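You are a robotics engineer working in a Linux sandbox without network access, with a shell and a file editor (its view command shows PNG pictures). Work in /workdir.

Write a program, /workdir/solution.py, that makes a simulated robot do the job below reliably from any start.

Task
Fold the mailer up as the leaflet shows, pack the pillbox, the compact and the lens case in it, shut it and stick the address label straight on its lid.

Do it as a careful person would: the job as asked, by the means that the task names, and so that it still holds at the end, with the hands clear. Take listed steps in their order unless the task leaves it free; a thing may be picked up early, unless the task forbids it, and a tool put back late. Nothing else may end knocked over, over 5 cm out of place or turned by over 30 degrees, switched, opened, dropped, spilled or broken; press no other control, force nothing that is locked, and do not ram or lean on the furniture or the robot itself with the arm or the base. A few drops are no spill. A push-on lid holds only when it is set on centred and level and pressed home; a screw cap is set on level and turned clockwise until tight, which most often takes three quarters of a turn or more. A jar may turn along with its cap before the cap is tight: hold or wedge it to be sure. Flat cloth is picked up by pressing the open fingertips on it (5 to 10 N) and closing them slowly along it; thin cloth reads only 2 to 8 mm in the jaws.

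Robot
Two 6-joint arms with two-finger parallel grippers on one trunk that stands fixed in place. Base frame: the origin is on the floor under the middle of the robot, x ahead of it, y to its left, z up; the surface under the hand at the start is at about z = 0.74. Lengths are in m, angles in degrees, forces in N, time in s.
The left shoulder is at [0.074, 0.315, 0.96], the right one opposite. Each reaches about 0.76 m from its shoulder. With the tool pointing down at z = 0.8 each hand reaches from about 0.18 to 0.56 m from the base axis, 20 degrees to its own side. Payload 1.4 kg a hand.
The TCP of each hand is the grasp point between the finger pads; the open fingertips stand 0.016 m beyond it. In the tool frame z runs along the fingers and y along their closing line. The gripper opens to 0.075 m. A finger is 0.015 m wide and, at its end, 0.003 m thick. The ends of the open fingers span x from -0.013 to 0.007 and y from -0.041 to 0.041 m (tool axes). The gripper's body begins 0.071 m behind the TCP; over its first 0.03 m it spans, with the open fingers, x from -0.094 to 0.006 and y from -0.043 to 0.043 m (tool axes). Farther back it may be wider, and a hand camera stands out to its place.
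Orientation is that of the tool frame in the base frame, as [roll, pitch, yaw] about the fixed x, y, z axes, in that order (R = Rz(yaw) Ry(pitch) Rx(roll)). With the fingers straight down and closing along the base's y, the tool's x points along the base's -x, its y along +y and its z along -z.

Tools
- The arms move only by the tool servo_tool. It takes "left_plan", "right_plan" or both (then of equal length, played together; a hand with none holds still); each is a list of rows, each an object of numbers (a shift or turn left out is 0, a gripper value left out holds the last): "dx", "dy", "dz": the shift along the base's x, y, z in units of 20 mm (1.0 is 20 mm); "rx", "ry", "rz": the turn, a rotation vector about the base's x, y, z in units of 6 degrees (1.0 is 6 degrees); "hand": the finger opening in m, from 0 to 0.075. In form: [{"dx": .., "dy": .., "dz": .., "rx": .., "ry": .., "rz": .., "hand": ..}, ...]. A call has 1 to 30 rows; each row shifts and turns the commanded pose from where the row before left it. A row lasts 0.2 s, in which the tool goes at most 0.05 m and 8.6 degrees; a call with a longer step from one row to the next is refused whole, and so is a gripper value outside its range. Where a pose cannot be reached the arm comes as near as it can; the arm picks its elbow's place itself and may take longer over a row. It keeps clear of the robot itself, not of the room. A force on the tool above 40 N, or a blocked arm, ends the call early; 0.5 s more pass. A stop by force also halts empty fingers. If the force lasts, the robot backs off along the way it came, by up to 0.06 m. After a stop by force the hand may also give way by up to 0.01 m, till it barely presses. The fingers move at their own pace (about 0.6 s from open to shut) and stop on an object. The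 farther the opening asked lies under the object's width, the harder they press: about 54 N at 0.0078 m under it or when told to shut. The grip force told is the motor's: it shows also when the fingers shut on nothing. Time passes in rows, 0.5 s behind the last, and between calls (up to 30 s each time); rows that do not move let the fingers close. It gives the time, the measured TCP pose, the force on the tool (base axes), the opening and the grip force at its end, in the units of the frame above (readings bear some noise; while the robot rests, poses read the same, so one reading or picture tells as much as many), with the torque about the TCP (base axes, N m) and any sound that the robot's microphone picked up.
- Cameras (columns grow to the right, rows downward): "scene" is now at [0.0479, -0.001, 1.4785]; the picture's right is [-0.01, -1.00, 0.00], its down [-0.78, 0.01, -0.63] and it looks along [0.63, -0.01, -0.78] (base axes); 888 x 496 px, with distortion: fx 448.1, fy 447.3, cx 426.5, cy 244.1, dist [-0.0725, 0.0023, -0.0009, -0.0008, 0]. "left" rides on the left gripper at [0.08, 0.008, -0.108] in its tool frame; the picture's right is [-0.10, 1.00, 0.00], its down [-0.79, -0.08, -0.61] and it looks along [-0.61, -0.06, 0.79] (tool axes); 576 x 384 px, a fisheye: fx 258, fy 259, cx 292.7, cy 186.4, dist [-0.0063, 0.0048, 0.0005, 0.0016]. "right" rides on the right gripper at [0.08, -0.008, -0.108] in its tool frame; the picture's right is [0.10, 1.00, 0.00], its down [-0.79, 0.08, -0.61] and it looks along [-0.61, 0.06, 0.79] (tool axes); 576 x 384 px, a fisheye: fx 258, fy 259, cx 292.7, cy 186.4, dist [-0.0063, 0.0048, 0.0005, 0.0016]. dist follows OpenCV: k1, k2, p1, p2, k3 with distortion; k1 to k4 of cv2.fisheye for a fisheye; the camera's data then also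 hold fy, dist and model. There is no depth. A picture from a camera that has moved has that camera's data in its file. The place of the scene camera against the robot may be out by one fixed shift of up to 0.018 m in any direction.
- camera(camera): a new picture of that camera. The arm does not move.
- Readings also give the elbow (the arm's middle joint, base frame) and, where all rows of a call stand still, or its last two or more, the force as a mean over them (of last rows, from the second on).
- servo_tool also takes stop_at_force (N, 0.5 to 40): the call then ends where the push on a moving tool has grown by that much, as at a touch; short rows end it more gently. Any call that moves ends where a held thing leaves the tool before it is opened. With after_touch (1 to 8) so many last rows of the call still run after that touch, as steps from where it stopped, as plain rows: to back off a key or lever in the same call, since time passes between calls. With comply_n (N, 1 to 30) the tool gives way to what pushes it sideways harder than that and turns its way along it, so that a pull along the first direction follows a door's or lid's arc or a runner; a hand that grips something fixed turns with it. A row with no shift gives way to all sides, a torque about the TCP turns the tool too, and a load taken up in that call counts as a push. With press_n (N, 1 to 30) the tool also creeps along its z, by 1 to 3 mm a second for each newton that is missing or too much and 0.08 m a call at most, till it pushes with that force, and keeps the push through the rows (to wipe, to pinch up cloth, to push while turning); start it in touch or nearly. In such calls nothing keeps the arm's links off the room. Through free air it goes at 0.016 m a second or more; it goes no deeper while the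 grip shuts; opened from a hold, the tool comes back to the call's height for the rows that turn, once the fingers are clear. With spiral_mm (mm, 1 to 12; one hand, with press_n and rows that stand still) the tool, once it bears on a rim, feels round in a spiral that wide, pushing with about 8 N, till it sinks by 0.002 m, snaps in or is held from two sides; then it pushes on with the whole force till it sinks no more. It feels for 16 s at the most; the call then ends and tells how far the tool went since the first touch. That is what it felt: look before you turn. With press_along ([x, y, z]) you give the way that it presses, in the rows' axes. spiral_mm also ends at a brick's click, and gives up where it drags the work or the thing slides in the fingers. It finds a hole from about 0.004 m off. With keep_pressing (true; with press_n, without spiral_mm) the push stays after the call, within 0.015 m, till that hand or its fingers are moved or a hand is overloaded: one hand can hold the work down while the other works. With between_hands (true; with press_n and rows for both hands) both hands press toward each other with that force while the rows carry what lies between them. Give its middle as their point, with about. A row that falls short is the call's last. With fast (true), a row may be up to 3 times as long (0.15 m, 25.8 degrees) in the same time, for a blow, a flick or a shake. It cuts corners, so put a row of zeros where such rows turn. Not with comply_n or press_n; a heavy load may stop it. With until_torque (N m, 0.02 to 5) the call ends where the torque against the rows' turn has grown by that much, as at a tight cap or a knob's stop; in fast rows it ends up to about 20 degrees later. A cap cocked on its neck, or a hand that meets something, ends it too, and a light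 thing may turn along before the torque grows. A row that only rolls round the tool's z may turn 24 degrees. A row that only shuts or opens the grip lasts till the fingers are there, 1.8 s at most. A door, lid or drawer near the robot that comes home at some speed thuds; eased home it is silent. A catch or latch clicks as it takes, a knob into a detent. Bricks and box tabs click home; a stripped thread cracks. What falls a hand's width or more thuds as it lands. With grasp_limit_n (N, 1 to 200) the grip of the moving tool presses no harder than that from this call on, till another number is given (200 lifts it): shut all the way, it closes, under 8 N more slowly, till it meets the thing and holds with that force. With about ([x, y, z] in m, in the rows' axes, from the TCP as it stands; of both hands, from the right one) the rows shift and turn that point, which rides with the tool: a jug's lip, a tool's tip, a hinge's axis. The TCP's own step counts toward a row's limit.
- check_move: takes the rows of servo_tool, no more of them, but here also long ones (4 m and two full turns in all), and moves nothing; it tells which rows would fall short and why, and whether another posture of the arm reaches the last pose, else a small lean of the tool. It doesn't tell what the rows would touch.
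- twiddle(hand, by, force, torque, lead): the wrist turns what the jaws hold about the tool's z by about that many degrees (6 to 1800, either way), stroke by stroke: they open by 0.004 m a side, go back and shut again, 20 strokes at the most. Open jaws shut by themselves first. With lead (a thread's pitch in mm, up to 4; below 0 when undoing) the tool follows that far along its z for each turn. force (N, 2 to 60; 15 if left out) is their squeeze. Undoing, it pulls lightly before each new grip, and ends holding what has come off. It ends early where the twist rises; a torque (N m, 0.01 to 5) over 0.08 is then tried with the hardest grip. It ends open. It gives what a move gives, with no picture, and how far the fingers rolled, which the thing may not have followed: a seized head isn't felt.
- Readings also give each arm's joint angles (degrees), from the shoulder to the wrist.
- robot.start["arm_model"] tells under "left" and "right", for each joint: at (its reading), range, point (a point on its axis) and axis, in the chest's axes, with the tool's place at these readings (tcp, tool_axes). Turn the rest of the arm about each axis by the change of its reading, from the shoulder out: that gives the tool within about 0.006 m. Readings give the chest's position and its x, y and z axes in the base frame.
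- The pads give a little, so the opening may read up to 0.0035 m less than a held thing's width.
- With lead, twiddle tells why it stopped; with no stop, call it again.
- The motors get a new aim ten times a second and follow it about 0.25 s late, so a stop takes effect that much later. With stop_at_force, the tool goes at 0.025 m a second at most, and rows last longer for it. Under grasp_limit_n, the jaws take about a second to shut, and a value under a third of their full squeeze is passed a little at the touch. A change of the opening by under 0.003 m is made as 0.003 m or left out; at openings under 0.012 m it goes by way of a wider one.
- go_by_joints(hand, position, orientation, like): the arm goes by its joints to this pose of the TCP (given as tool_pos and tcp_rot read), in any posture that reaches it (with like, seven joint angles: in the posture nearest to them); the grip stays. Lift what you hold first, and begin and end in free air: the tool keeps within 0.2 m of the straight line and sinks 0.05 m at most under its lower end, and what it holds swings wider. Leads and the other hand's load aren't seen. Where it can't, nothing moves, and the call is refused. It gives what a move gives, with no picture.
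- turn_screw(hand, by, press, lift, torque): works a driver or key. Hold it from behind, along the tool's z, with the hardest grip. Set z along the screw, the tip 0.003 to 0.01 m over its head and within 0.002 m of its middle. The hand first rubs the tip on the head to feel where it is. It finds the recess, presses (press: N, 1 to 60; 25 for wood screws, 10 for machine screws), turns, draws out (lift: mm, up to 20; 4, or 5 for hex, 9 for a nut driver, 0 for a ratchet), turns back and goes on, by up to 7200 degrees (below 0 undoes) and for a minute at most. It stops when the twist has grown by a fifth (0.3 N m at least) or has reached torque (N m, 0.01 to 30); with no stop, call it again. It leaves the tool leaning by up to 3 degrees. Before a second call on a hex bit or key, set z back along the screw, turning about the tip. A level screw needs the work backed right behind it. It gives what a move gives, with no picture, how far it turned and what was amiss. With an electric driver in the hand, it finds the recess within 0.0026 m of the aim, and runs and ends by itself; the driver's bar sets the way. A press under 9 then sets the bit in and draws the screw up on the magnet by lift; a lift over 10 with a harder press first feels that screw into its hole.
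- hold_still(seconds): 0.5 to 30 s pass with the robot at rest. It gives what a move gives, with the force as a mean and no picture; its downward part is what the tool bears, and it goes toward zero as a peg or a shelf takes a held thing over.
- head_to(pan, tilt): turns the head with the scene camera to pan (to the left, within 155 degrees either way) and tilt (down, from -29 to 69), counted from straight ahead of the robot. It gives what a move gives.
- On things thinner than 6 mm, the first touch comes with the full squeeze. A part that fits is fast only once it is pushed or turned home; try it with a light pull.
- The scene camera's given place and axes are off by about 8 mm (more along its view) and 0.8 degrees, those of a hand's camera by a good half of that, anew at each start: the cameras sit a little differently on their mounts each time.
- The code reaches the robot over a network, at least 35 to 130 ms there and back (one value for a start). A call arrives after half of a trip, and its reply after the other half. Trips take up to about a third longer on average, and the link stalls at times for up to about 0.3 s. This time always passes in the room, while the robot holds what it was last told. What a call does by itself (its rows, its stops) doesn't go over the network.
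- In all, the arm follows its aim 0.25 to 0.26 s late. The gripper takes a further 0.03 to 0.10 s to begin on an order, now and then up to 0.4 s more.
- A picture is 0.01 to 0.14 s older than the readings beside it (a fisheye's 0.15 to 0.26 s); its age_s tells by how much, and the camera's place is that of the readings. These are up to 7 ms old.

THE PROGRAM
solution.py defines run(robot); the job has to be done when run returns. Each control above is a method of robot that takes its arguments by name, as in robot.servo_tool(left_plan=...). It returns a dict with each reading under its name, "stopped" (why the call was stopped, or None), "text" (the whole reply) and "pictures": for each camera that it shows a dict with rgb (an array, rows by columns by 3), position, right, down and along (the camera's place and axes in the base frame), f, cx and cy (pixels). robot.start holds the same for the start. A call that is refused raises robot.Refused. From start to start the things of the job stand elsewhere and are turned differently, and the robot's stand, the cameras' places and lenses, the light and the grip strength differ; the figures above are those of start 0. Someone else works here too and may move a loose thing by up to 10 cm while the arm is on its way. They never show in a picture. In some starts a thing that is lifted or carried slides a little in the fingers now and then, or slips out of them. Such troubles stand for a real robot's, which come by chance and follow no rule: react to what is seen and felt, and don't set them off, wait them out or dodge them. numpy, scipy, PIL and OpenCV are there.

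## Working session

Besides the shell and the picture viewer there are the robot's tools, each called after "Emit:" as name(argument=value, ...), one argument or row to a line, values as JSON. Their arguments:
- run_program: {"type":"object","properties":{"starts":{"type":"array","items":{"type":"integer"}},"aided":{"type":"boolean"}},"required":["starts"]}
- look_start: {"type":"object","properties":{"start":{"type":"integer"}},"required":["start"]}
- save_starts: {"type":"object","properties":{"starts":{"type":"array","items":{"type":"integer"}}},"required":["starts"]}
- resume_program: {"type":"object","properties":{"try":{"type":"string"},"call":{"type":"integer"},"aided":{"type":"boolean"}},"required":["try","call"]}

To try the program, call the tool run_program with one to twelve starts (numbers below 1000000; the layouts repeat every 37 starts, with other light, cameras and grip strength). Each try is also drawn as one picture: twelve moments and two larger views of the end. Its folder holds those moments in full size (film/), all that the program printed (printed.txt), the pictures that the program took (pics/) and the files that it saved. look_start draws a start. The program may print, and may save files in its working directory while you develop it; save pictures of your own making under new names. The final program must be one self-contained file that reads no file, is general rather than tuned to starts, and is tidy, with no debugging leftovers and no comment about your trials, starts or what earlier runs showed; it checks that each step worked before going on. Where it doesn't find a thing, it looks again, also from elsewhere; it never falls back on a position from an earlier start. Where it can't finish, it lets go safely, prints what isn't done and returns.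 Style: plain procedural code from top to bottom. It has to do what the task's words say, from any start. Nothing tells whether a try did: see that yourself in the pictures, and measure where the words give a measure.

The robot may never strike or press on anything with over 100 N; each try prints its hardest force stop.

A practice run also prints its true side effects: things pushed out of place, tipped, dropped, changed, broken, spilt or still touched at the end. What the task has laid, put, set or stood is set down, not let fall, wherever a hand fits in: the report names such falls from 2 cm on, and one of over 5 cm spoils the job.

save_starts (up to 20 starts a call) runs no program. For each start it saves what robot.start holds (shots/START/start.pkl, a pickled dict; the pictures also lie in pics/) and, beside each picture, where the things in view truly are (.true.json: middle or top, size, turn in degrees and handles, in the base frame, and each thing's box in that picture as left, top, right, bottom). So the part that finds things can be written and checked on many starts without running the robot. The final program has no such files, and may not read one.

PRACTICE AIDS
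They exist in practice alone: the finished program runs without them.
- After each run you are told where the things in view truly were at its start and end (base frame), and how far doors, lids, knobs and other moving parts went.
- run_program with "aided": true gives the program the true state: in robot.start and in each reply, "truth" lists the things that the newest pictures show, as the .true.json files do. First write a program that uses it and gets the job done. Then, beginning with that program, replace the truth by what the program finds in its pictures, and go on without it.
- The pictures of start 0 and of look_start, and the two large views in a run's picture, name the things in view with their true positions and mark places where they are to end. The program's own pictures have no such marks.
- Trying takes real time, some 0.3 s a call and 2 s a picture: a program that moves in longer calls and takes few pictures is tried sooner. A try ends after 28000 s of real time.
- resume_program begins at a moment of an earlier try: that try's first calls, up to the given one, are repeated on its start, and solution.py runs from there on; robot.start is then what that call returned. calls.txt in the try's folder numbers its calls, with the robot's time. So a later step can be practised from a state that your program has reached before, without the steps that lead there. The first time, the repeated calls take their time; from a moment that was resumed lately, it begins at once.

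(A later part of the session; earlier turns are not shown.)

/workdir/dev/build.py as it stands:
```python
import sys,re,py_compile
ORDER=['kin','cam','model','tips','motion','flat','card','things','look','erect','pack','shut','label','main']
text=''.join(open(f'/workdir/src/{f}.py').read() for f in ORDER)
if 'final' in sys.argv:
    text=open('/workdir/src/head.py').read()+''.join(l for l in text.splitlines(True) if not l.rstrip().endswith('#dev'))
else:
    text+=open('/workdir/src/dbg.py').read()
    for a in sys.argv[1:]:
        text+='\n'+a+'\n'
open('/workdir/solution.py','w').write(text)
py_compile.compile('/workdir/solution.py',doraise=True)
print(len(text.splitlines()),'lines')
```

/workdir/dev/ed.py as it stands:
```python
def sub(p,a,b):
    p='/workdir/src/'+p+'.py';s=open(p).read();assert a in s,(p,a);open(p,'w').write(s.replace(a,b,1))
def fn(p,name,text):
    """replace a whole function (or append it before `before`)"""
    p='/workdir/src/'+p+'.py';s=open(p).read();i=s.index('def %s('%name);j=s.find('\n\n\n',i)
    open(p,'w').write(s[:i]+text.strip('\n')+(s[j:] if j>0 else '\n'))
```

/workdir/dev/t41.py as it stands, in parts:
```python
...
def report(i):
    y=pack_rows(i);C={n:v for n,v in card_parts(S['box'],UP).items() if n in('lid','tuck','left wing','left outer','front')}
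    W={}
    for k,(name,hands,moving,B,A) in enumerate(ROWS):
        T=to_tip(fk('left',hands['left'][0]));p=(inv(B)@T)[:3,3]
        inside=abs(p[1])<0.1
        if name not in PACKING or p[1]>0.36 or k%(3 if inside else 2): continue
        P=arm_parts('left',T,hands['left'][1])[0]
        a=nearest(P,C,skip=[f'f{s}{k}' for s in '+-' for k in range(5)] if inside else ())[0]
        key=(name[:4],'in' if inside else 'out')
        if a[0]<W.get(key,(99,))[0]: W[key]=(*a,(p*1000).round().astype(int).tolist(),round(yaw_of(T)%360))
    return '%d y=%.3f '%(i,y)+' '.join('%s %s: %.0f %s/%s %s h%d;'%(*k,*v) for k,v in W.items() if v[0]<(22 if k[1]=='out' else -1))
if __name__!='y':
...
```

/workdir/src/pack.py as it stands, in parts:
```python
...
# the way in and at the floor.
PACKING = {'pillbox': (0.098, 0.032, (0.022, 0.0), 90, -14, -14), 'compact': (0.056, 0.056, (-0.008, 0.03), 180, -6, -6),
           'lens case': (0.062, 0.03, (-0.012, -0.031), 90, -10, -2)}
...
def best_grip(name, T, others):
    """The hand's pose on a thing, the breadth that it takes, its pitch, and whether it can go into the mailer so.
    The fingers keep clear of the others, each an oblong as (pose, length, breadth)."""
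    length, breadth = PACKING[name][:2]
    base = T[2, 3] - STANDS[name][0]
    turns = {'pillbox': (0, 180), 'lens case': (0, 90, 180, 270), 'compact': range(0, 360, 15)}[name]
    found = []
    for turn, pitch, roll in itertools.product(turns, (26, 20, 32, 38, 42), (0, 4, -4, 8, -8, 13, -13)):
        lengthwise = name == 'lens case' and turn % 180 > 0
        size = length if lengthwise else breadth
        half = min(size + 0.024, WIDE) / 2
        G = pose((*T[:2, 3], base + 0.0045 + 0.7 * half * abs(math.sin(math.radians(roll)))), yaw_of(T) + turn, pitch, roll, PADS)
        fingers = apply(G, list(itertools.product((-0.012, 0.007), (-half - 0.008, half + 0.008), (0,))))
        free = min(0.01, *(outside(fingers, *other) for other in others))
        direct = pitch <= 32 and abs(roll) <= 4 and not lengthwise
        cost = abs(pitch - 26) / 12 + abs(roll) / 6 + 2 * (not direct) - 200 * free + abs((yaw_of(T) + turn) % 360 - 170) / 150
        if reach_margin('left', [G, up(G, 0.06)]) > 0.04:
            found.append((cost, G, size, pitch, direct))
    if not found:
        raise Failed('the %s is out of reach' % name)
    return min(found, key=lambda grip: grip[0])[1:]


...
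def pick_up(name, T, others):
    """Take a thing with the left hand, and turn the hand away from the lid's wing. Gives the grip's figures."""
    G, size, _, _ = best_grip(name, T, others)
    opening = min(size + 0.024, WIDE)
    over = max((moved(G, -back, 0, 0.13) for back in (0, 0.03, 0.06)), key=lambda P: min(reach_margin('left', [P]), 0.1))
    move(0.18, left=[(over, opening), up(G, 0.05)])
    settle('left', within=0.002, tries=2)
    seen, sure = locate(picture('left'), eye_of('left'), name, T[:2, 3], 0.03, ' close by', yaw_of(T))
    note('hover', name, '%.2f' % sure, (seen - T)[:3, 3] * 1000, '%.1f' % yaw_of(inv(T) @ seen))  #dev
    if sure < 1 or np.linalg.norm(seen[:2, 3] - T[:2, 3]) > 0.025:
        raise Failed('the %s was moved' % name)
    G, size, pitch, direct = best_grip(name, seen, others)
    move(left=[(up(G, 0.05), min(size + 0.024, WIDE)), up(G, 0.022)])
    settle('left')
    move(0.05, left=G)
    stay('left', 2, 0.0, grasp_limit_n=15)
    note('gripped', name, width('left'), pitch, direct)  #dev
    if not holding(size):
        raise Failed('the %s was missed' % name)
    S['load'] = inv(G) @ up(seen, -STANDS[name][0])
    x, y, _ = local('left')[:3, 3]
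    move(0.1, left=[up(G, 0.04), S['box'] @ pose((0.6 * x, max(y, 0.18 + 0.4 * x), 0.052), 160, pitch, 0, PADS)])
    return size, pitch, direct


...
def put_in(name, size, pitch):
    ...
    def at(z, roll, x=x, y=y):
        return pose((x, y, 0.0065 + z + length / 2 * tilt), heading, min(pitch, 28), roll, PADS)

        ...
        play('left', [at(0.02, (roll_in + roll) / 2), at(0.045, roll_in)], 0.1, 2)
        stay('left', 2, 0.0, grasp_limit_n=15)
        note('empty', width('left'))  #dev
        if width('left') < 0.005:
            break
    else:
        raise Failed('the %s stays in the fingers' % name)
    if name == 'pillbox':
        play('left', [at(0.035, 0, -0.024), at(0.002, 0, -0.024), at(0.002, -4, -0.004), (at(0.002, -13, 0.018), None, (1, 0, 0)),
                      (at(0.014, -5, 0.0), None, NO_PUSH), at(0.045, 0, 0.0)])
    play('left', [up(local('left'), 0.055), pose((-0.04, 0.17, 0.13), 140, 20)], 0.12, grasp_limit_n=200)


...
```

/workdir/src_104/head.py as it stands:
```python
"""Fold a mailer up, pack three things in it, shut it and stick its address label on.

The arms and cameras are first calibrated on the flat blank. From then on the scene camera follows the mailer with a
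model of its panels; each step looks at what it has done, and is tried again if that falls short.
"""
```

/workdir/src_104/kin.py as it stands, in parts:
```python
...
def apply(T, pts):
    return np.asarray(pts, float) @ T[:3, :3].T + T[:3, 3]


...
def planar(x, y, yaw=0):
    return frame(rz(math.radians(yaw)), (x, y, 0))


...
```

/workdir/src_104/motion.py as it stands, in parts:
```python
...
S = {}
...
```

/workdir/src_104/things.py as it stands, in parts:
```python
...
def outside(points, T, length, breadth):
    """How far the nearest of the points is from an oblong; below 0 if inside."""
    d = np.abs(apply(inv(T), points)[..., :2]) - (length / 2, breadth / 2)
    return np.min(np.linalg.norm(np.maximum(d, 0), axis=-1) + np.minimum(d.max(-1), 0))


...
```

```bash
cd /workdir && python3 - <<'E'
exec(open('/workdir/dev/ed.py').read())
sub('pack',"(0.6 * x, max(y, 0.18 + 0.4 * x), 0.052)","(0.75 * x, max(y, 0.18 + 0.45 * x), 0.052)")
sub('pack',"(0.022, 0.0), 90, -14, -14)","(0.022, 0.0), 90, -16, -16)")
sub('pack',"at(0.002, -13, 0.018)","at(0.002, -16, 0.018)")
E
sed -i "s/if v\[0\]<(22 if/if v[0]<(18 if/" dev/t41.py && python3 dev/t41.py | grep -v "y=[-0-9.]* $"; for s in 149 157; do grep -B14 "an ear does not" runs/104_start$s/log.txt | cut -c1-170; done
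```

```text
20 y=-0.065 lens out: 0 cam/left wing [172, 218, 64] h209;
21 y=0.000 pill out: 12 cam/left wing [180, 252, 54] h215;
254/497 >> 40 ear left at [ 50.7 123.7  16.8] off [-3.2 -0.2 -0.9] rot [ 0.2  0.8 -0.1] Fz -4.1 g 0.0 39.1 [26.0, 75.5, 0.1]
256/499 >> 41 ear left at [ 35.4 112.4  24.5] off [-2.9  0.4  1.5] rot [-0.3  0.1 -0.1] Fz -5.0 g 0.0 38.7 [53.7, 76.1, 0.1]
258/501 >> 42 ear left at [ 35.7 112.8  19.8] off [ 3.3 21.4 -6.2] rot [2.  1.1 4.4] Fz -5.2 g 0.0 39.6 [57.6, 77.3, 0.1]
260/503   pic 43 scene  | box 410 -76 -4 tilt 0
260/503 >> 43 ear left at [31.  55.  35.9] off [ -2.6 -18.6  10.3] rot [-2.2 -1.  -2.4] Fz 4.5 g 0.0 39.4 [125.3, 68.2, 0.1]
262/504 >> 44 ear left at [39.2 59.  25.9] off [ 0.1 -4.3  2.7] rot [-0.4 -0.6 -0.8] Fz 4.3 g 0.0 39.1 [129.0, 67.9, 0.1]
264/505 >> 45 ear left at [53.6 48.  26.1] off [ 5.3 -6.9  7.1] rot [-1.3 -1.6 -0.6] Fz 3.1 g 0.0 39.1 [153.2, 61.9, 0.1]
270/516 >> 46 ear left at [-65.5 125.2  10.9] off [-3.8  4.4 -3.1] rot [0.8 0.7 0.5] Fz 4.0 g 0.0 39.3 [-16.3, 93.6, 0.1]
272/518 >> 47 ear left at [-32.3 111.1  16.5] off [ 2.8 -3.5  3.5] rot [-0.9 -1.   0. ] Fz 3.2 g 0.0 39.5 [35.9, 93.6, 0.1]
274/521 >> 48 ear left at [-21.9  93.8  13.1] off [-1.3  2.4 -1.1] rot [ 0.3  0.6 -0.2] Fz 2.6 g 0.0 39.1 [74.7, 92.0, -0.0]
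276/523 >> 49 ear left at [-21.1  72.7  16.3] off [ 0.9 -0.4  1.1] rot [-0.4 -0.4 -0.1] Fz 2.0 g 0.0 39.3 [122.0, 87.3, -0.0]
278/524 >> 50 ear left at [-27.   57.1  16.9] off [ 1.  -5.6  2.9] rot [-1.  -0.3 -0.3] Fz 1.6 g 0.0 39.3 [148.0, 83.9, -0.0]
280/526 >> 51 ear left at [-40.9  52.7  14.7] off [-2.6 -1.6  1.7] rot [-0.1  0.5 -0.1] Fz 2.2 g 0.0 39.8 [172.0, 83.1, -0.0]
285/536 look 52 q 0.62 err [-2.7  1.3] 1 lbe=70() lfe=97() back=64() front=82(82)
285/536 TROUBLE an ear does not stay in
266/518 >> 36 ear left at [ 73.7 128.5  13.8] off [2.2 2.5 2.6] rot [-0.2 -0.7 -0.3] Fz -4.2 g 0.0 46.1 [4.4, 65.1, 0.0]
268/520 >> 37 ear left at [ 52.7 125.   18.6] off [-2.4  1.1  0.7] rot [-0.1  0.7  0.2] Fz -4.8 g 0.0 46.4 [21.9, 76.5, 0.0]
270/522 >> 38 ear left at [ 38.1 109.7  25.7] off [-1.8 -2.4  1.4] rot [-0.7  0.1  0.1] Fz -4.6 g 0.0 46.3 [56.4, 76.4, 0.0]
272/524 >> 39 ear left at [32.5 85.2 32.9] off [-1.6 -6.2  5.2] rot [-1.7 -0.5  0. ] Fz -3.6 g 0.0 46.2 [100.2, 71.4, 0.0]
274/525 >> 40 ear left at [33.2 76.8 21.7] off [-2.2  3.2 -5.6] rot [-0.1  0.2  0.4] Fz 3.7 g 0.0 45.9 [115.4, 69.3, 0.0]
276/526 >> 41 ear left at [36.  65.7 21. ] off [-4.5  2.4 -3.4] rot [0.4 0.5 0.5] Fz 4.1 g 0.0 46.3 [135.5, 67.4, 0.0]
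278/528 >> 42 ear left at [44.8 60.5 16.5] off [-4.7  5.7 -3.1] rot [ 0.6  0.2 -0.1] Fz 3.8 g 0.0 45.8 [153.9, 65.3, 0.0]
287/542 >> 43 ear left at [-68.6 137.1  -0.4] off [ -7.   16.3 -14.4] rot [1.8 1.2 0.9] Fz 3.7 g 0.0 45.8 [-6.7, 84.0, 0.0]
289/545 >> 44 ear left at [-35.2 110.3  18.7] off [-0.  -4.3  5.7] rot [-1.2 -0.2 -0.2] Fz 3.0 g 0.0 46.4 [49.0, 89.5, 0.0]
291/547 >> 45 ear left at [-23.6  90.8  16.2] off [-3.1 -0.7  2. ] rot [ 0.2  0.7 -0.3] Fz 3.0 g 0.0 46.3 [88.7, 91.7, -0.0]
293/549 >> 46 ear left at [-23.2  68.3  19.8] off [-1.2 -4.8  4.6] rot [-0.6 -0.1 -0.5] Fz 2.7 g 0.0 46.2 [125.7, 86.9, -0.0]
295/550 >> 47 ear left at [-29.2  58.7  17.3] off [-1.2 -4.   3.2] rot [-0.7 -0.1 -0.1] Fz 3.2 g 0.0 46.2 [143.0, 85.5, -0.0]
297/552 >> 48 ear left at [-42.7  55.   13.8] off [-4.4  0.6  0.8] rot [-0.2  0.6  0.1] Fz 2.4 g 0.0 45.7 [164.9, 84.7, -0.0]
302/562 look 49 q 0.60 err [1.9 0.2] -1 lbe=68() lfe=93() back=64() front=84(84)
302/562 TROUBLE an ear does not stay in
```

```bash
cd /workdir && python3 - <<'E'
exec(open('/workdir/dev/ed.py').read())
sub('pack',"""        free = min(0.01, *(outside(fingers, *other) for other in others))
""","""        from_lid = outside(apply(G, (0.085, 0, -0.125)), S['box'] @ planar(0.0565, 0), 0.07, 0.34)
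        free = min(0.01, from_lid, *(outside(fingers, *other) for other in others))
""")
sub('pack',"""The fingers keep clear of the others, each an oblong as (pose, length, breadth).""","""Its camera keeps clear of the lid, and its fingers of the others, each an oblong as (pose, length, breadth).""")
E
python3 dev/t41.py | grep -v "y=[-0-9.]* $"; python3 dev/build.py; (timeout 550 python3 dev/dry.py | grep -v "label is not on the lid'\] .* {} " | cut -c1-250)
```

```text
21 y=0.000 pill out: 12 cam/left wing [180, 252, 54] h215;
2264 lines
```

Emit:
run_program(
  starts=[150,160,161,162,163,164,165,166,167,168,169,170],
  aided=true,
)

```text
start 150: the program ran to its end; ended at 1425 s after 824 calls; force stops 0; side effects: none; picture: runs/105_start150/film.png
truly, at the start (base frame, m): mailer middle [0.443, 0.011, 0.741], turned -142.0 degrees; pillbox middle [0.622, 0.494, 0.759], turned 12.0 degrees; mailer inside top [0.445, 0.008, 0.743], turned -142.0 degrees; compact middle [0.638, 0.416, 0.758], turned 12.0 degrees; lens case middle [0.654, 0.337, 0.758], turned 12.0 degrees; address label middle [0.476, -0.362, 0.815], turned -75.0 degrees; label feeder middle [0.513, -0.352, 0.777], turned -75.0 degrees; mailer right lid wing middle [0.472, -0.188, 0.741], turned to 0.0 degrees (shut 90.0, open 0.0); mailer right inner wall middle [0.294, -0.106, 0.741], turned to 0.0 degrees (shut 90.0, open 0.0); mailer right back ear middle [0.41, -0.125, 0.741], turned to 0.0 degrees (shut 90.0, open 0.0); mailer right wall top middle [0.321, -0.084, 0.741], turned to 0.0 degrees (shut 90.0, open 0.0); mailer right outer wall middle [0.349, -0.063, 0.741], turned to -0.0 degrees (shut 90.0, open 0.0); mailer tuck flap middle [0.602, -0.191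, 0.741], turned to -0.0 degrees (shut 90.0, open 0.0); mailer lid middle [0.551, -0.126, 0.741], turned to -0.0 degrees (shut 90.0, open 0.0)
truly, at the end (base frame, m): address label middle [0.429, -0.01, 0.805], turned -90.0 degrees; label feeder middle [0.513, -0.352, 0.777], turned -75.0 degrees; mailer left wall top middle [0.426, 0.093, 0.805], turned to 87.4 degrees (shut 90.0, open 0.0); mailer right wall top middle [0.429, -0.078, 0.805], turned to 84.8 degrees (shut 90.0, open 0.0); mailer left outer wall middle [0.426, 0.096, 0.773], turned to 89.6 degrees (shut 90.0, open 0.0); mailer left inner wall middle [0.426, 0.089, 0.774], turned to 91.9 degrees (shut 90.0, open 0.0); mailer right outer wall middle [0.429, -0.081, 0.773], turned to 89.6 degrees (shut 90.0, open 0.0); mailer right lid wing middle [0.43, -0.07, 0.78], turned to 89.3 degrees (shut 90.0, open 0.0)
truly, parts that move: mailer right lid wing turns from 90 (shut) to 0 (open) degrees: 0 at the start, -0.2 to 158.3 on the way, 89.3 at the end; mailer right inner wall turns from 90 (shut) to 0 (open) degrees: 0 at the start, -0.1 to 127.9 on the way, 94.5 at the end; mailer right back ear turns from 90 (shut) to 0 (open) degrees: 0 at the start, -0.1 to 163.8 on the way, 89.5 at the end; mailer right wall top turns from 90 (shut) to 0 (open) degrees: 0 at the start, -0.1 to 86.5 on the way, 84.8 at the end; mailer right outer wall turns from 90 (shut) to 0 (open) degrees: -0 at the start, -1.5 to 90.4 on the way, 89.6 at the end; mailer tuck flap turns from 90 (shut) to 0 (open) degrees: -0 at the start, -0.5 to 133 on the way, 88.4 at the end; mailer lid turns from 90 (shut) to 0 (open) degrees: -0 at the start, -1.4 to 91.5 on the way, 90.1 at the end; mailer left front ear turns from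 90 (shut) to 0 (open) degrees: -0 at the start, -75.7 to 166.2 on the way, 89.5 at the end
The mailer is packed, shut and labelled.

start 160: the program ran to its end; ended at 1311 s after 802 calls; force stops 0; side effects: none; picture: runs/105_start160/film.png
truly, at the start (base frame, m): mailer middle [0.417, -0.044, 0.741], turned -30.0 degrees; pillbox middle [0.483, 0.462, 0.759], turned 7.0 degrees; mailer inside top [0.419, -0.041, 0.743], turned -30.0 degrees; compact middle [0.493, 0.383, 0.758], turned 7.0 degrees; lens case middle [0.503, 0.304, 0.758], turned 7.0 degrees; address label middle [0.471, -0.375, 0.815], turned -93.0 degrees; mailer left back ear middle [0.365, 0.086, 0.741], turned to 0.0 degrees (shut 90.0, open 0.0); mailer left inner wall middle [0.254, 0.05, 0.741], turned to -0.0 degrees (shut 90.0, open 0.0); mailer left lid wing middle [0.418, 0.157, 0.741], turned to 0.0 degrees (shut 90.0, open 0.0); mailer left wall top middle [0.283, 0.033, 0.741], turned to -0.0 degrees (shut 90.0, open 0.0); mailer left outer wall middle [0.313, 0.016, 0.741], turned to -0.0 degrees (shut 90.0, open 0.0); label feeder middle [0.509, -0.377, 0.777], turned -93.0 degrees; mailer back wall middle [0.461, 0.032, 0.741], turned to -0.0 degrees (shut 90.0, open 0.0); mailer lid middle [0.505, 0.107, 0.741], turned to -0.0 degrees (shut 90.0, open 0.0); mailer left front ear middle [0.279, -0.064, 0.741], turned to -0.0 degrees (shut 90.0, open 0.0); mailer tuck flap middle [0.546, 0.179, 0.741], turned to -0.0 degrees (shut 90.0, open 0.0)
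truly, at the end (base frame, m): address label middle [0.415, -0.038, 0.804], turned -93.0 degrees; label feeder middle [0.509, -0.377, 0.777], turned -93.0 degrees; lost property board middle [0.494, 0.378, 0.745], turned 7.0 degrees; mailer right wall top middle [0.414, -0.105, 0.805], turned to 85.9 degrees (shut 90.0, open 0.0); mailer right outer wall middle [0.414, -0.109, 0.773], turned to 89.6 degrees (shut 90.0, open 0.0); mailer right inner wall middle [0.414, -0.102, 0.774], turned to 93.5 degrees (shut 90.0, open 0.0); mailer left wall top middle [0.42, 0.065, 0.805], turned to 85.8 degrees (shut 90.0, open 0.0)
truly, parts that move: mailer left back ear turns from 90 (shut) to 0 (open) degrees: 0 at the start, -0.1 to 159.3 on the way, 90 at the end; mailer left inner wall turns from 90 (shut) to 0 (open) degrees: -0 at the start, -0.1 to 139.2 on the way, 93.5 at the end; mailer left lid wing turns from 90 (shut) to 0 (open) degrees: 0 at the start, -0.5 to 162 on the way, 90.8 at the end; mailer left wall top turns from 90 (shut) to 0 (open) degrees: -0 at the start, -0.1 to 86.9 on the way, 85.8 at the end; mailer left outer wall turns from 90 (shut) to 0 (open) degrees: -0 at the start, -2.5 to 90.5 on the way, 89.6 at the end; mailer back wall turns from 90 (shut) to 0 (open) degrees: -0 at the start, -0.1 to 138.2 on the way, 90.9 at the end; mailer lid turns from 90 (shut) to 0 (open) degrees: -0 at the start, -1.4 to 91.5 on the way, 91.5 at the end; mailer left front ear turns from 90 (shut) to 0 (open) degrees: -0 at the start, -70.5 to 166.3 on the way, 89.6 at the end
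The mailer is packed, shut and labelled.

start 161: the program ran to its end; ended at 1273 s after 770 calls; force stops 0; side effects: none; picture: runs/105_start161/film.png
truly, at the start (base frame, m): mailer middle [0.473, 0.079, 0.741], turned -87.0 degrees; pillbox middle [0.57, 0.447, 0.759], turned -88.0 degrees; mailer inside top [0.477, 0.079, 0.743], turned -87.0 degrees; compact middle [0.49, 0.444, 0.758], turned -88.0 degrees; lens case middle [0.41, 0.44, 0.758], turned -88.0 degrees; address label middle [0.503, -0.288, 0.815], turned -89.0 degrees; label feeder middle [0.541, -0.287, 0.777], turned -89.0 degrees; lost property board middle [0.485, 0.444, 0.745], turned -88.0 degrees; mailer right inner wall middle [0.483, -0.11, 0.741], turned to 0.0 degrees (shut 90.0, open 0.0); mailer right wall top middle [0.482, -0.075, 0.741], turned to 0.0 degrees (shut 90.0, open 0.0); mailer right front ear middle [0.393, -0.035, 0.741], turned to -0.0 degrees (shut 90.0, open 0.0); mailer right outer wall middle [0.48, -0.041, 0.741], turned to -0.0 degrees (shut 90.0, open 0.0)
truly, at the end (base frame, m): address label middle [0.429, 0.05, 0.806], turned -90.0 degrees; lost property board middle [0.485, 0.444, 0.745], turned -88.0 degrees; mailer left wall top middle [0.426, 0.152, 0.805], turned to 87.8 degrees (shut 90.0, open 0.0); mailer left outer wall middle [0.426, 0.156, 0.773], turned to 89.6 degrees (shut 90.0, open 0.0); mailer left lid wing middle [0.426, 0.142, 0.781], turned to 94.6 degrees (shut 90.0, open 0.0); mailer left inner wall middle [0.426, 0.149, 0.774], turned to 91.6 degrees (shut 90.0, open 0.0); label feeder middle [0.541, -0.287, 0.777], turned -89.0 degrees; mailer lid middle [0.428, 0.067, 0.804], turned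 to 89.5 degrees (shut 90.0, open 0.0); mailer tuck flap middle [0.373, 0.066, 0.776], turned to 90.1 degrees (shut 90.0, open 0.0); mailer front wall middle [0.37, 0.066, 0.773], turned to 89.4 degrees (shut 90.0, open 0.0)
truly, parts that move: mailer right inner wall turns from 90 (shut) to 0 (open) degrees: 0 at the start, -0.1 to 132.4 on the way, 93.6 at the end; mailer right wall top turns from 90 (shut) to 0 (open) degrees: 0 at the start, -0.1 to 88.4 on the way, 85.7 at the end; mailer right front ear turns from 90 (shut) to 0 (open) degrees: -0 at the start, -74.9 to 171 on the way, 89.5 at the end; mailer right outer wall turns from 90 (shut) to 0 (open) degrees: -0 at the start, -1.9 to 90.4 on the way, 89.6 at the end; mailer left inner wall turns from 90 (shut) to 0 (open) degrees: 0 at the start, 0 to 132.3 on the way, 91.6 at the end; mailer left front ear turns from 90 (shut) to 0 (open) degrees: -0 at the start, -74.9 to 169.5 on the way, 89.5 at the end; mailer left wall top turns from 90 (shut) to 0 (open) degrees: 0 at the start, -0.1 to 88.8 on the way, 87.8 at the end; mailer left outer wall turns from 90 (shut) to 0 (open) degrees: -0 at the start, -2 to 90.4 on the way, 89.6 at the end
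The mailer is packed, shut and labelled.

start 162: the program ran to its end; ended at 1371 s after 843 calls; force stops 0; side effects: none; picture: runs/105_start162/film.png
truly, at the start (base frame, m): mailer middle [0.374, 0.048, 0.741], turned -74.0 degrees; pillbox middle [0.592, 0.427, 0.759], turned -45.0 degrees; mailer inside top [0.377, 0.049, 0.743], turned -74.0 degrees; compact middle [0.535, 0.37, 0.758], turned -45.0 degrees; lens case middle [0.478, 0.313, 0.758], turned -45.0 degrees; address label middle [0.403, -0.327, 0.815], turned -97.0 degrees; mailer front wall middle [0.289, 0.025, 0.741], turned to 0.0 degrees (shut 90.0, open 0.0); mailer right front ear middle [0.32, -0.081, 0.741], turned to -0.0 degrees (shut 90.0, open 0.0); mailer left front ear middle [0.26, 0.131, 0.741], turned to -0.0 degrees (shut 90.0, open 0.0); mailer right outer wall middle [0.406, -0.067, 0.741], turned to -0.0 degrees (shut 90.0, open 0.0); mailer right wall top middle [0.415, -0.101, 0.741], turned to 0.0 degrees (shut 90.0, open 0.0); mailer left outer wall middle [0.341, 0.164, 0.741], turned to -0.0 degrees (shut 90.0, open 0.0); mailer back wall middle [0.458, 0.072, 0.741], turned to -0.0 degrees (shut 90.0, open 0.0); mailer right inner wall middle [0.425, -0.134, 0.741], turned to 0.0 degrees (shut 90.0, open 0.0); mailer left wall top middle [0.332, 0.198, 0.741], turned to 0.0 degrees (shut 90.0, open 0.0); mailer right back ear middle [0.487, -0.034, 0.741], turned to 0.0 degrees (shut 90.0, open 0.0)
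truly, at the end (base frame, m): address label middle [0.424, -0.008, 0.806], turned -89.0 degrees; label feeder middle [0.441, -0.331, 0.777], turned -97.0 degrees; lost property board middle [0.532, 0.367, 0.745], turned -45.0 degrees; mailer left wall top middle [0.416, 0.093, 0.805], turned to 87.2 degrees (shut 90.0, open 0.0); mailer right wall top middle [0.417, -0.077, 0.805], turned to 85.9 degrees (shut 90.0, open 0.0); mailer left outer wall middle [0.416, 0.097, 0.773], turned to 89.6 degrees (shut 90.0, open 0.0); mailer left lid wing middle [0.416, 0.084, 0.781], turned to 92.7 degrees (shut 90.0, open 0.0); mailer left inner wall middle [0.416, 0.089, 0.774], turned to 92.1 degrees (shut 90.0, open 0.0); mailer right outer wall middle [0.417, -0.081, 0.773], turned to 89.6 degrees (shut 90.0, open 0.0); mailer right inner wall middle [0.417, -0.073, 0.774], turned to 93.4 degrees (shut 90.0, open 0.0); mailer right lid wing middle [0.417, -0.068, 0.781], turned to 92.5 degrees (shut 90.0, open 0.0)
truly, parts that move: mailer front wall turns from 90 (shut) to 0 (open) degrees: 0 at the start, -41.9 to 159 on the way, 89.4 at the end; mailer right front ear turns from 90 (shut) to 0 (open) degrees: -0 at the start, -70.9 to 163.7 on the way, 89.5 at the end; mailer left front ear turns from 90 (shut) to 0 (open) degrees: -0 at the start, -70.9 to 164 on the way, 89.5 at the end; mailer right outer wall turns from 90 (shut) to 0 (open) degrees: -0 at the start, -1.8 to 90.4 on the way, 89.6 at the end; mailer right wall top turns from 90 (shut) to 0 (open) degrees: 0 at the start, -0.1 to 88.2 on the way, 85.9 at the end; mailer left outer wall turns from 90 (shut) to 0 (open) degrees: -0 at the start, -1.6 to 90.4 on the way, 89.6 at the end; mailer back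 wall turns from 90 (shut) to 0 (open) degrees: -0 at the start, -0.3 to 136.3 on the way, 90.9 at the end; mailer right inner wall turns from 90 (shut) to 0 (open) degrees: 0 at the start, 0 to 130.8 on the way, 93.4 at the end
The mailer is packed, shut and labelled.

start 163: the program ran to its end; ended at 1348 s after 795 calls; force stops 0; side effects: none; picture: runs/105_start163/film.png
truly, at the start (base frame, m): mailer middle [0.401, -0.04, 0.741], turned -101.0 degrees; pillbox middle [0.597, 0.447, 0.759], turned -23.0 degrees; mailer inside top [0.405, -0.041, 0.743], turned -101.0 degrees; compact middle [0.566, 0.374, 0.758], turned -23.0 degrees; lens case middle [0.534, 0.3, 0.758], turned -23.0 degrees; address label middle [0.457, -0.383, 0.815], turned -121.0 degrees; label feeder middle [0.489, -0.403, 0.777], turned -121.0 degrees; mailer right inner wall middle [0.365, -0.226, 0.741], turned to 0.0 degrees (shut 90.0, open 0.0); mailer right wall top middle [0.371, -0.192, 0.741], turned to 0.0 degrees (shut 90.0, open 0.0); mailer right outer wall middle [0.378, -0.158, 0.741], turned to -0.0 degrees (shut 90.0, open 0.0); mailer right front ear middle [0.295, -0.132, 0.741], turned to -0.0 degrees (shut 90.0, open 0.0); mailer right back ear middle [0.465, -0.164, 0.741], turned to 0.0 degrees (shut 90.0, open 0.0); mailer right lid wing middle [0.553, -0.172, 0.741], turned to 0.0 degrees (shut 90.0, open 0.0); lost property board middle [0.564, 0.369, 0.745], turned -23.0 degrees
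truly, at the end (base frame, m): lens case middle [0.416, -0.051, 0.751], turned -89.0 degrees; address label middle [0.433, -0.036, 0.806], turned -92.0 degrees; label feeder middle [0.49, -0.403, 0.777], turned -120.0 degrees; lost property board middle [0.564, 0.369, 0.745], turned -23.0 degrees; mailer right wall top middle [0.428, -0.102, 0.805], turned to 86.2 degrees (shut 90.0, open 0.0); mailer right outer wall middle [0.428, -0.106, 0.773], turned to 89.6 degrees (shut 90.0, open 0.0); mailer left wall top middle [0.43, 0.068, 0.805], turned to 87.6 degrees (shut 90.0, open 0.0); mailer right inner wall middle [0.429, -0.099, 0.774], turned to 93.1 degrees (shut 90.0, open 0.0); mailer right lid wing middle [0.429, -0.092, 0.781], turned to 95.4 degrees (shut 90.0, open 0.0)
truly, parts that move: mailer right inner wall turns from 90 (shut) to 0 (open) degrees: 0 at the start, 0 to 125.8 on the way, 93.1 at the end; mailer right wall top turns from 90 (shut) to 0 (open) degrees: 0 at the start, -0.1 to 88.3 on the way, 86.2 at the end; mailer right outer wall turns from 90 (shut) to 0 (open) degrees: -0 at the start, -2.1 to 90.5 on the way, 89.6 at the end; mailer right front ear turns from 90 (shut) to 0 (open) degrees: -0 at the start, -47.6 to 162.7 on the way, 89.5 at the end; mailer right back ear turns from 90 (shut) to 0 (open) degrees: 0 at the start, -0.1 to 161.4 on the way, 89.5 at the end; mailer right lid wing turns from 90 (shut) to 0 (open) degrees: 0 at the start, -0.6 to 168 on the way, 95.4 at the end; mailer left inner wall turns from 90 (shut) to 0 (open) degrees: 0 at the start, -0.2 to 135.3 on the way, 91.7 at the end; mailer left front ear turns from 90 (shut) to 0 (open) degrees: -0 at the start, -47.6 to 164.8 on the way, 89.6 at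 the end
The mailer is packed, shut and labelled.

start 164: the program ran to its end; ended at 1423 s after 859 calls; force stops 1, the hardest at 40 N; side effects: none; picture: runs/105_start164/film.png
truly, at the start (base frame, m): mailer middle [0.443, -0.115, 0.741], turned -58.0 degrees; pillbox middle [0.378, 0.349, 0.759], turned 60.0 degrees; mailer inside top [0.446, -0.113, 0.743], turned -58.0 degrees; compact middle [0.447, 0.309, 0.758], turned 60.0 degrees; lens case middle [0.516, 0.269, 0.758], turned 60.0 degrees; address label middle [0.384, -0.437, 0.815], turned -117.0 degrees; label feeder middle [0.418, -0.454, 0.777], turned -117.0 degrees; mailer right front ear middle [0.428, -0.254, 0.741], turned to -0.0 degrees (shut 90.0, open 0.0); lost property board middle [0.451, 0.306, 0.745], turned 60.0 degrees; mailer front wall middle [0.368, -0.161, 0.741], turned to 0.0 degrees (shut 90.0, open 0.0); mailer right inner wall middle [0.543, -0.275, 0.741], turned to 0.0 degrees (shut 90.0, open 0.0); mailer right wall top middle [0.525, -0.246, 0.741], turned to 0.0 degrees (shut 90.0, open 0.0); mailer right outer wall middle [0.506, -0.216, 0.741], turned to -0.0 degrees (shut 90.0, open 0.0); mailer left front ear middle [0.311, -0.068, 0.741], turned to -0.0 degrees (shut 90.0, open 0.0)
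truly, at the end (base frame, m): address label middle [0.419, -0.052, 0.804], turned -92.0 degrees; label feeder middle [0.418, -0.454, 0.777], turned -117.0 degrees; lost property board middle [0.451, 0.306, 0.745], turned 60.0 degrees; mailer right wall top middle [0.412, -0.119, 0.805], turned to 85.3 degrees (shut 90.0, open 0.0); mailer right outer wall middle [0.412, -0.123, 0.773], turned to 89.6 degrees (shut 90.0, open 0.0); mailer right inner wall middle [0.412, -0.115, 0.774], turned to 94.0 degrees (shut 90.0, open 0.0); mailer left wall top middle [0.421, 0.051, 0.805], turned to 86.4 degrees (shut 90.0, open 0.0)
truly, parts that move: mailer right front ear turns from 90 (shut) to 0 (open) degrees: -0 at the start, -76.5 to 172 on the way, 89.5 at the end; mailer front wall turns from 90 (shut) to 0 (open) degrees: 0 at the start, -40.9 to 160.6 on the way, 89.4 at the end; mailer right inner wall turns from 90 (shut) to 0 (open) degrees: 0 at the start, 0 to 129.7 on the way, 94 at the end; mailer right wall top turns from 90 (shut) to 0 (open) degrees: 0 at the start, -0.1 to 87.8 on the way, 85.3 at the end; mailer right outer wall turns from 90 (shut) to 0 (open) degrees: -0 at the start, -1.7 to 90.4 on the way, 89.6 at the end; mailer left front ear turns from 90 (shut) to 0 (open) degrees: -0 at the start, -76.5 to 164.2 on the way, 89.5 at the end; mailer left wall top turns from 90 (shut) to 0 (open) degrees: 0 at the start, -0.5 to 87.6 on the way, 86.4 at the end; mailer left inner wall turns from 90 (shut) to 0 (open) degrees: 0 at the start, -0.1 to 137.1 on the way, 92.9 at the end
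The mailer is packed, shut and labelled.

start 165: the program ran to its end; ended at 1374 s after 840 calls; force stops 0; side effects: none; picture: runs/105_start165/film.png
truly, at the start (base frame, m): mailer middle [0.438, 0.067, 0.741], turned -94.0 degrees; pillbox middle [0.68, 0.264, 0.759], turned -148.0 degrees; mailer inside top [0.442, 0.067, 0.743], turned -94.0 degrees; compact middle [0.638, 0.332, 0.758], turned -148.0 degrees; lens case middle [0.595, 0.4, 0.758], turned -148.0 degrees; address label middle [0.494, -0.39, 0.815], turned -67.0 degrees; mailer left front ear middle [0.36, 0.183, 0.741], turned to -0.0 degrees (shut 90.0, open 0.0); mailer right front ear middle [0.343, -0.036, 0.741], turned to -0.0 degrees (shut 90.0, open 0.0); mailer right wall top middle [0.426, -0.088, 0.741], turned to 0.0 degrees (shut 90.0, open 0.0); mailer right inner wall middle [0.424, -0.122, 0.741], turned to 0.0 degrees (shut 90.0, open 0.0); mailer left wall top middle [0.45, 0.221, 0.741], turned to 0.0 degrees (shut 90.0, open 0.0); mailer left outer wall middle [0.448, 0.186, 0.741], turned to -0.0 degrees (shut 90.0, open 0.0); mailer right outer wall middle [0.429, -0.053, 0.741], turned to -0.0 degrees (shut 90.0, open 0.0); mailer left inner wall middle [0.453, 0.255, 0.741], turned to 0.0 degrees (shut 90.0, open 0.0); mailer front wall middle [0.351, 0.074, 0.741], turned to 0.0 degrees (shut 90.0, open 0.0); mailer right back ear middle [0.516, -0.05, 0.741], turned to 0.0 degrees (shut 90.0, open 0.0)
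truly, at the end (base frame, m): mailer middle [0.436, -0.089, 0.741], turned -90.0 degrees; address label middle [0.44, -0.109, 0.805], turned -91.0 degrees; mailer right wall top middle [0.437, -0.174, 0.805], turned to 90.1 degrees (shut 90.0, open 0.0); label feeder middle [0.529, -0.375, 0.777], turned -67.0 degrees; mailer right outer wall middle [0.437, -0.178, 0.773], turned to 89.6 degrees (shut 90.0, open 0.0); mailer right lid wing middle [0.437, -0.166, 0.78], turned to 90.8 degrees (shut 90.0, open 0.0); mailer right inner wall middle [0.436, -0.17, 0.774], turned to 89.2 degrees (shut 90.0, open 0.0); mailer lid middle [0.436, -0.089, 0.803], turned to 90.3 degrees (shut 90.0, open 0.0); mailer tuck flap middle [0.382, -0.09, 0.774], turned to 89.3 degrees (shut 90.0, open 0.0); mailer front wall middle [0.379, -0.09, 0.773], turned to 89.4 degrees (shut 90.0, open 0.0)
truly, parts that move: mailer left front ear turns from 90 (shut) to 0 (open) degrees: -0 at the start, -71.2 to 165.7 on the way, 89.6 at the end; mailer right front ear turns from 90 (shut) to 0 (open) degrees: -0 at the start, -71.2 to 167.3 on the way, 89.5 at the end; mailer right wall top turns from 90 (shut) to 0 (open) degrees: 0 at the start, -0.1 to 93 on the way, 90.1 at the end; mailer right inner wall turns from 90 (shut) to 0 (open) degrees: 0 at the start, -0.1 to 128.3 on the way, 89.2 at the end; mailer left wall top turns from 90 (shut) to 0 (open) degrees: 0 at the start, -0.1 to 88.3 on the way, 86 at the end; mailer left outer wall turns from 90 (shut) to 0 (open) degrees: -0 at the start, -2 to 90.5 on the way, 89.6 at the end; mailer right outer wall turns from 90 (shut) to 0 (open) degrees: -0 at the start, -2 to 90.4 on the way, 89.6 at the end; mailer left inner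 wall turns from 90 (shut) to 0 (open) degrees: 0 at the start, 0 to 137.1 on the way, 93.4 at the end
The mailer is packed, shut and labelled.

start 166: the program ran to its end; ended at 1276 s after 774 calls; force stops 0; side effects: none; picture: runs/105_start166/film.png
truly, at the start (base frame, m): mailer middle [0.42, 0.048, 0.741], turned -76.0 degrees; pillbox middle [0.559, 0.33, 0.759], turned -105.0 degrees; mailer inside top [0.424, 0.049, 0.743], turned -76.0 degrees; compact middle [0.482, 0.351, 0.758], turned -105.0 degrees; lens case middle [0.405, 0.373, 0.758], turned -105.0 degrees; address label middle [0.475, -0.373, 0.815], turned -87.0 degrees; mailer right front ear middle [0.362, -0.08, 0.741], turned to -0.0 degrees (shut 90.0, open 0.0); mailer front wall middle [0.335, 0.027, 0.741], turned to 0.0 degrees (shut 90.0, open 0.0); mailer right outer wall middle [0.449, -0.069, 0.741], turned to -0.0 degrees (shut 90.0, open 0.0); mailer right wall top middle [0.457, -0.102, 0.741], turned to 0.0 degrees (shut 90.0, open 0.0); mailer right inner wall middle [0.466, -0.136, 0.741], turned to 0.0 degrees (shut 90.0, open 0.0); mailer left front ear middle [0.309, 0.133, 0.741], turned to -0.0 degrees (shut 90.0, open 0.0); mailer right back ear middle [0.53, -0.038, 0.741], turned to 0.0 degrees (shut 90.0, open 0.0); mailer back wall middle [0.505, 0.069, 0.741], turned to -0.0 degrees (shut 90.0, open 0.0); mailer left outer wall middle [0.391, 0.164, 0.741], turned to -0.0 degrees (shut 90.0, open 0.0); mailer left wall top middle [0.382, 0.198, 0.741], turned to 0.0 degrees (shut 90.0, open 0.0)
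truly, at the end (base frame, m): address label middle [0.425, -0.018, 0.805], turned -89.0 degrees; label feeder middle [0.513, -0.372, 0.777], turned -88.0 degrees; lost property board middle [0.477, 0.353, 0.745], turned -105.0 degrees; mailer left wall top middle [0.424, 0.088, 0.805], turned to 87.2 degrees (shut 90.0, open 0.0); mailer right wall top middle [0.426, -0.083, 0.805], turned to 85.0 degrees (shut 90.0, open 0.0); mailer right outer wall middle [0.426, -0.086, 0.773], turned to 89.6 degrees (shut 90.0, open 0.0); mailer left outer wall middle [0.423, 0.091, 0.773], turned to 89.6 degrees (shut 90.0, open 0.0); mailer right inner wall middle [0.426, -0.079, 0.774], turned to 94.3 degrees (shut 90.0, open 0.0); mailer right lid wing middle [0.426, -0.073, 0.78], turned to 92.9 degrees (shut 90.0, open 0.0); mailer left inner wall middle [0.424, 0.084, 0.774], turned to 92.2 degrees (shut 90.0, open 0.0)
truly, parts that move: mailer right front ear turns from 90 (shut) to 0 (open) degrees: -0 at the start, -77 to 168.9 on the way, 89.5 at the end; mailer front wall turns from 90 (shut) to 0 (open) degrees: 0 at the start, -36.9 to 160.7 on the way, 89.3 at the end; mailer right outer wall turns from 90 (shut) to 0 (open) degrees: -0 at the start, -1.4 to 90.5 on the way, 89.6 at the end; mailer right wall top turns from 90 (shut) to 0 (open) degrees: 0 at the start, -0.1 to 87.6 on the way, 85 at the end; mailer right inner wall turns from 90 (shut) to 0 (open) degrees: 0 at the start, 0 to 132.5 on the way, 94.3 at the end; mailer left front ear turns from 90 (shut) to 0 (open) degrees: -0 at the start, -77 to 165 on the way, 89.5 at the end; mailer right back ear turns from 90 (shut) to 0 (open) degrees: 0 at the start, -0.1 to 161.3 on the way, 89.5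 at the end; mailer back wall turns from 90 (shut) to 0 (open) degrees: -0 at the start, -0.2 to 112.6 on the way, 91 at the end
The mailer is packed, shut and labelled.

start 167: the program ran to its end; ended at 1334 s after 797 calls; force stops 0; side effects: none; picture: runs/105_start167/film.png
truly, at the start (base frame, m): mailer middle [0.393, -0.105, 0.741], turned -106.0 degrees; pillbox middle [0.594, 0.358, 0.759], turned -45.0 degrees; mailer inside top [0.397, -0.106, 0.743], turned -106.0 degrees; compact middle [0.538, 0.301, 0.758], turned -45.0 degrees; lens case middle [0.482, 0.244, 0.758], turned -45.0 degrees; address label middle [0.367, -0.476, 0.815], turned -68.0 degrees; mailer front wall middle [0.309, -0.081, 0.741], turned to 0.0 degrees (shut 90.0, open 0.0); mailer right front ear middle [0.279, -0.187, 0.741], turned to -0.0 degrees (shut 90.0, open 0.0); mailer right outer wall middle [0.36, -0.22, 0.741], turned to -0.0 degrees (shut 90.0, open 0.0); mailer left front ear middle [0.34, 0.025, 0.741], turned to -0.0 degrees (shut 90.0, open 0.0); mailer right wall top middle [0.35, -0.254, 0.741], turned to 0.0 degrees (shut 90.0, open 0.0); mailer left outer wall middle [0.426, 0.01, 0.741], turned to -0.0 degrees (shut 90.0, open 0.0); mailer back wall middle [0.478, -0.13, 0.741], turned to -0.0 degrees (shut 90.0, open 0.0); mailer right back ear middle [0.446, -0.235, 0.741], turned to 0.0 degrees (shut 90.0, open 0.0); mailer right inner wall middle [0.34, -0.287, 0.741], turned to 0.0 degrees (shut 90.0, open 0.0); mailer left wall top middle [0.436, 0.044, 0.741], turned to 0.0 degrees (shut 90.0, open 0.0)
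truly, at the end (base frame, m): address label middle [0.428, -0.076, 0.805], turned -91.0 degrees; label feeder middle [0.402, -0.462, 0.777], turned -68.0 degrees; mailer right wall top middle [0.427, -0.147, 0.805], turned to 86.4 degrees (shut 90.0, open 0.0); mailer right outer wall middle [0.427, -0.15, 0.773], turned to 89.6 degrees (shut 90.0, open 0.0); mailer right lid wing middle [0.427, -0.137, 0.78], turned to 94.6 degrees (shut 90.0, open 0.0); mailer right inner wall middle [0.427, -0.143, 0.774], turned to 92.9 degrees (shut 90.0, open 0.0); lost property board middle [0.535, 0.297, 0.745], turned -45.0 degrees; mailer lid middle [0.428, -0.061, 0.803], turned to 90.1 degrees (shut 90.0, open 0.0); mailer tuck flap middle [0.373, -0.061, 0.774], turned to 89.5 degrees (shut 90.0, open 0.0); mailer front wall middle [0.37, -0.061, 0.773], turned to 89.3 degrees (shut 90.0, open 0.0)
truly, parts that move: mailer front wall turns from 90 (shut) to 0 (open) degrees: 0 at the start, -38.9 to 160.3 on the way, 89.3 at the end; mailer right front ear turns from 90 (shut) to 0 (open) degrees: -0 at the start, -75.5 to 170.5 on the way, 89.5 at the end; mailer right outer wall turns from 90 (shut) to 0 (open) degrees: -0 at the start, -1.8 to 90.4 on the way, 89.6 at the end; mailer left front ear turns from 90 (shut) to 0 (open) degrees: -0 at the start, -75.5 to 162.9 on the way, 89.5 at the end; mailer right wall top turns from 90 (shut) to 0 (open) degrees: 0 at the start, -0.1 to 88.8 on the way, 86.4 at the end; mailer left outer wall turns from 90 (shut) to 0 (open) degrees: -0 at the start, -1.7 to 90.5 on the way, 89.6 at the end; mailer back wall turns from 90 (shut) to 0 (open) degrees: -0 at the start, -0.2 to 117.4 on the way, 91 at the end; mailer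 right back ear turns from 90 (shut) to 0 (open) degrees: 0 at the start, 0 to 161.4 on the way, 89.5 at the end
The mailer is packed, shut and labelled.

start 168: the program ran to its end; ended at 1310 s after 781 calls; force stops 0; side effects: none; picture: runs/105_start168/film.png
truly, at the start (base frame, m): mailer middle [0.412, -0.087, 0.741], turned -113.0 degrees; pillbox middle [0.512, 0.292, 0.759], turned 29.0 degrees; mailer inside top [0.416, -0.089, 0.743], turned -113.0 degrees; compact middle [0.551, 0.222, 0.758], turned 29.0 degrees; lens case middle [0.59, 0.152, 0.758], turned 29.0 degrees; address label middle [0.385, -0.491, 0.815], turned -109.0 degrees; mailer right front ear middle [0.289, -0.155, 0.741], turned to -0.0 degrees (shut 90.0, open 0.0); mailer right outer wall middle [0.365, -0.198, 0.741], turned to -0.0 degrees (shut 90.0, open 0.0); mailer right wall top middle [0.352, -0.23, 0.741], turned to 0.0 degrees (shut 90.0, open 0.0); mailer front wall middle [0.331, -0.053, 0.741], turned to 0.0 degrees (shut 90.0, open 0.0); mailer left inner wall middle [0.485, 0.087, 0.741], turned to 0.0 degrees (shut 90.0, open 0.0); mailer left front ear middle [0.375, 0.048, 0.741], turned to -0.0 degrees (shut 90.0, open 0.0); mailer right inner wall middle [0.339, -0.261, 0.741], turned to 0.0 degrees (shut 90.0, open 0.0); lost property board middle [0.554, 0.218, 0.745], turned 29.0 degrees; mailer left wall top middle [0.472, 0.056, 0.741], turned to 0.0 degrees (shut 90.0, open 0.0); mailer left outer wall middle [0.458, 0.024, 0.741], turned to -0.0 degrees (shut 90.0, open 0.0)
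truly, at the end (base frame, m): address label middle [0.446, -0.084, 0.808], turned -90.0 degrees; label feeder middle [0.42, -0.504, 0.777], turned -109.0 degrees; mailer right wall top middle [0.446, -0.153, 0.805], turned to 85.9 degrees (shut 90.0, open 0.0); mailer right outer wall middle [0.446, -0.157, 0.773], turned to 89.6 degrees (shut 90.0, open 0.0); mailer right lid wing middle [0.446, -0.143, 0.783], turned to 94.7 degrees (shut 90.0, open 0.0); mailer right inner wall middle [0.446, -0.15, 0.774], turned to 93.4 degrees (shut 90.0, open 0.0); mailer lid middle [0.446, -0.068, 0.806], turned to 87.4 degrees (shut 90.0, open 0.0); mailer tuck flap middle [0.392, -0.069, 0.78], turned to 92.2 degrees (shut 90.0, open 0.0); mailer front wall middle [0.389, -0.069, 0.773], turned to 89.4 degrees (shut 90.0, open 0.0); lost property board middle [0.554, 0.218, 0.745], turned 29.0 degrees
truly, parts that move: mailer right front ear turns from 90 (shut) to 0 (open) degrees: -0 at the start, -73.5 to 168.9 on the way, 89.5 at the end; mailer right outer wall turns from 90 (shut) to 0 (open) degrees: -0 at the start, -1 to 90.4 on the way, 89.6 at the end; mailer right wall top turns from 90 (shut) to 0 (open) degrees: 0 at the start, -0.1 to 87.8 on the way, 85.9 at the end; mailer front wall turns from 90 (shut) to 0 (open) degrees: 0 at the start, -39.6 to 159.7 on the way, 89.4 at the end; mailer left inner wall turns from 90 (shut) to 0 (open) degrees: 0 at the start, 0 to 138.8 on the way, 92.4 at the end; mailer left front ear turns from 90 (shut) to 0 (open) degrees: -0 at the start, -73.5 to 169.7 on the way, 89.5 at the end; mailer right inner wall turns from 90 (shut) to 0 (open) degrees: 0 at the start, 0 to 130 on the way, 93.4 at the end; mailer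 left wall top turns from 90 (shut) to 0 (open) degrees: 0 at the start, -0.1 to 88.1 on the way, 87 at the end
The mailer is packed, shut and labelled.

start 169: the program ran to its end; ended at 1368 s after 790 calls; force stops 0; side effects: none; picture: runs/105_start169/film.png
truly, at the start (base frame, m): mailer middle [0.372, 0.006, 0.741], turned -105.0 degrees; pillbox middle [0.612, 0.245, 0.759], turned -123.0 degrees; mailer inside top [0.375, 0.005, 0.743], turned -105.0 degrees; compact middle [0.544, 0.288, 0.758], turned -123.0 degrees; lens case middle [0.477, 0.332, 0.758], turned -123.0 degrees; address label middle [0.342, -0.439, 0.815], turned -83.0 degrees; mailer right outer wall middle [0.34, -0.11, 0.741], turned to -0.0 degrees (shut 90.0, open 0.0); mailer right wall top middle [0.331, -0.143, 0.741], turned to 0.0 degrees (shut 90.0, open 0.0); mailer right front ear middle [0.259, -0.077, 0.741], turned to -0.0 degrees (shut 90.0, open 0.0); mailer right inner wall middle [0.322, -0.176, 0.741], turned to 0.0 degrees (shut 90.0, open 0.0); mailer right back ear middle [0.426, -0.123, 0.741], turned to 0.0 degrees (shut 90.0, open 0.0); mailer front wall middle [0.287, 0.029, 0.741], turned to 0.0 degrees (shut 90.0, open 0.0); mailer back wall middle [0.457, -0.017, 0.741], turned to -0.0 degrees (shut 90.0, open 0.0); mailer right lid wing middle [0.514, -0.136, 0.741], turned to 0.0 degrees (shut 90.0, open 0.0); mailer lid middle [0.54, -0.039, 0.741], turned to -0.0 degrees (shut 90.0, open 0.0); mailer left front ear middle [0.317, 0.135, 0.741], turned to -0.0 degrees (shut 90.0, open 0.0)
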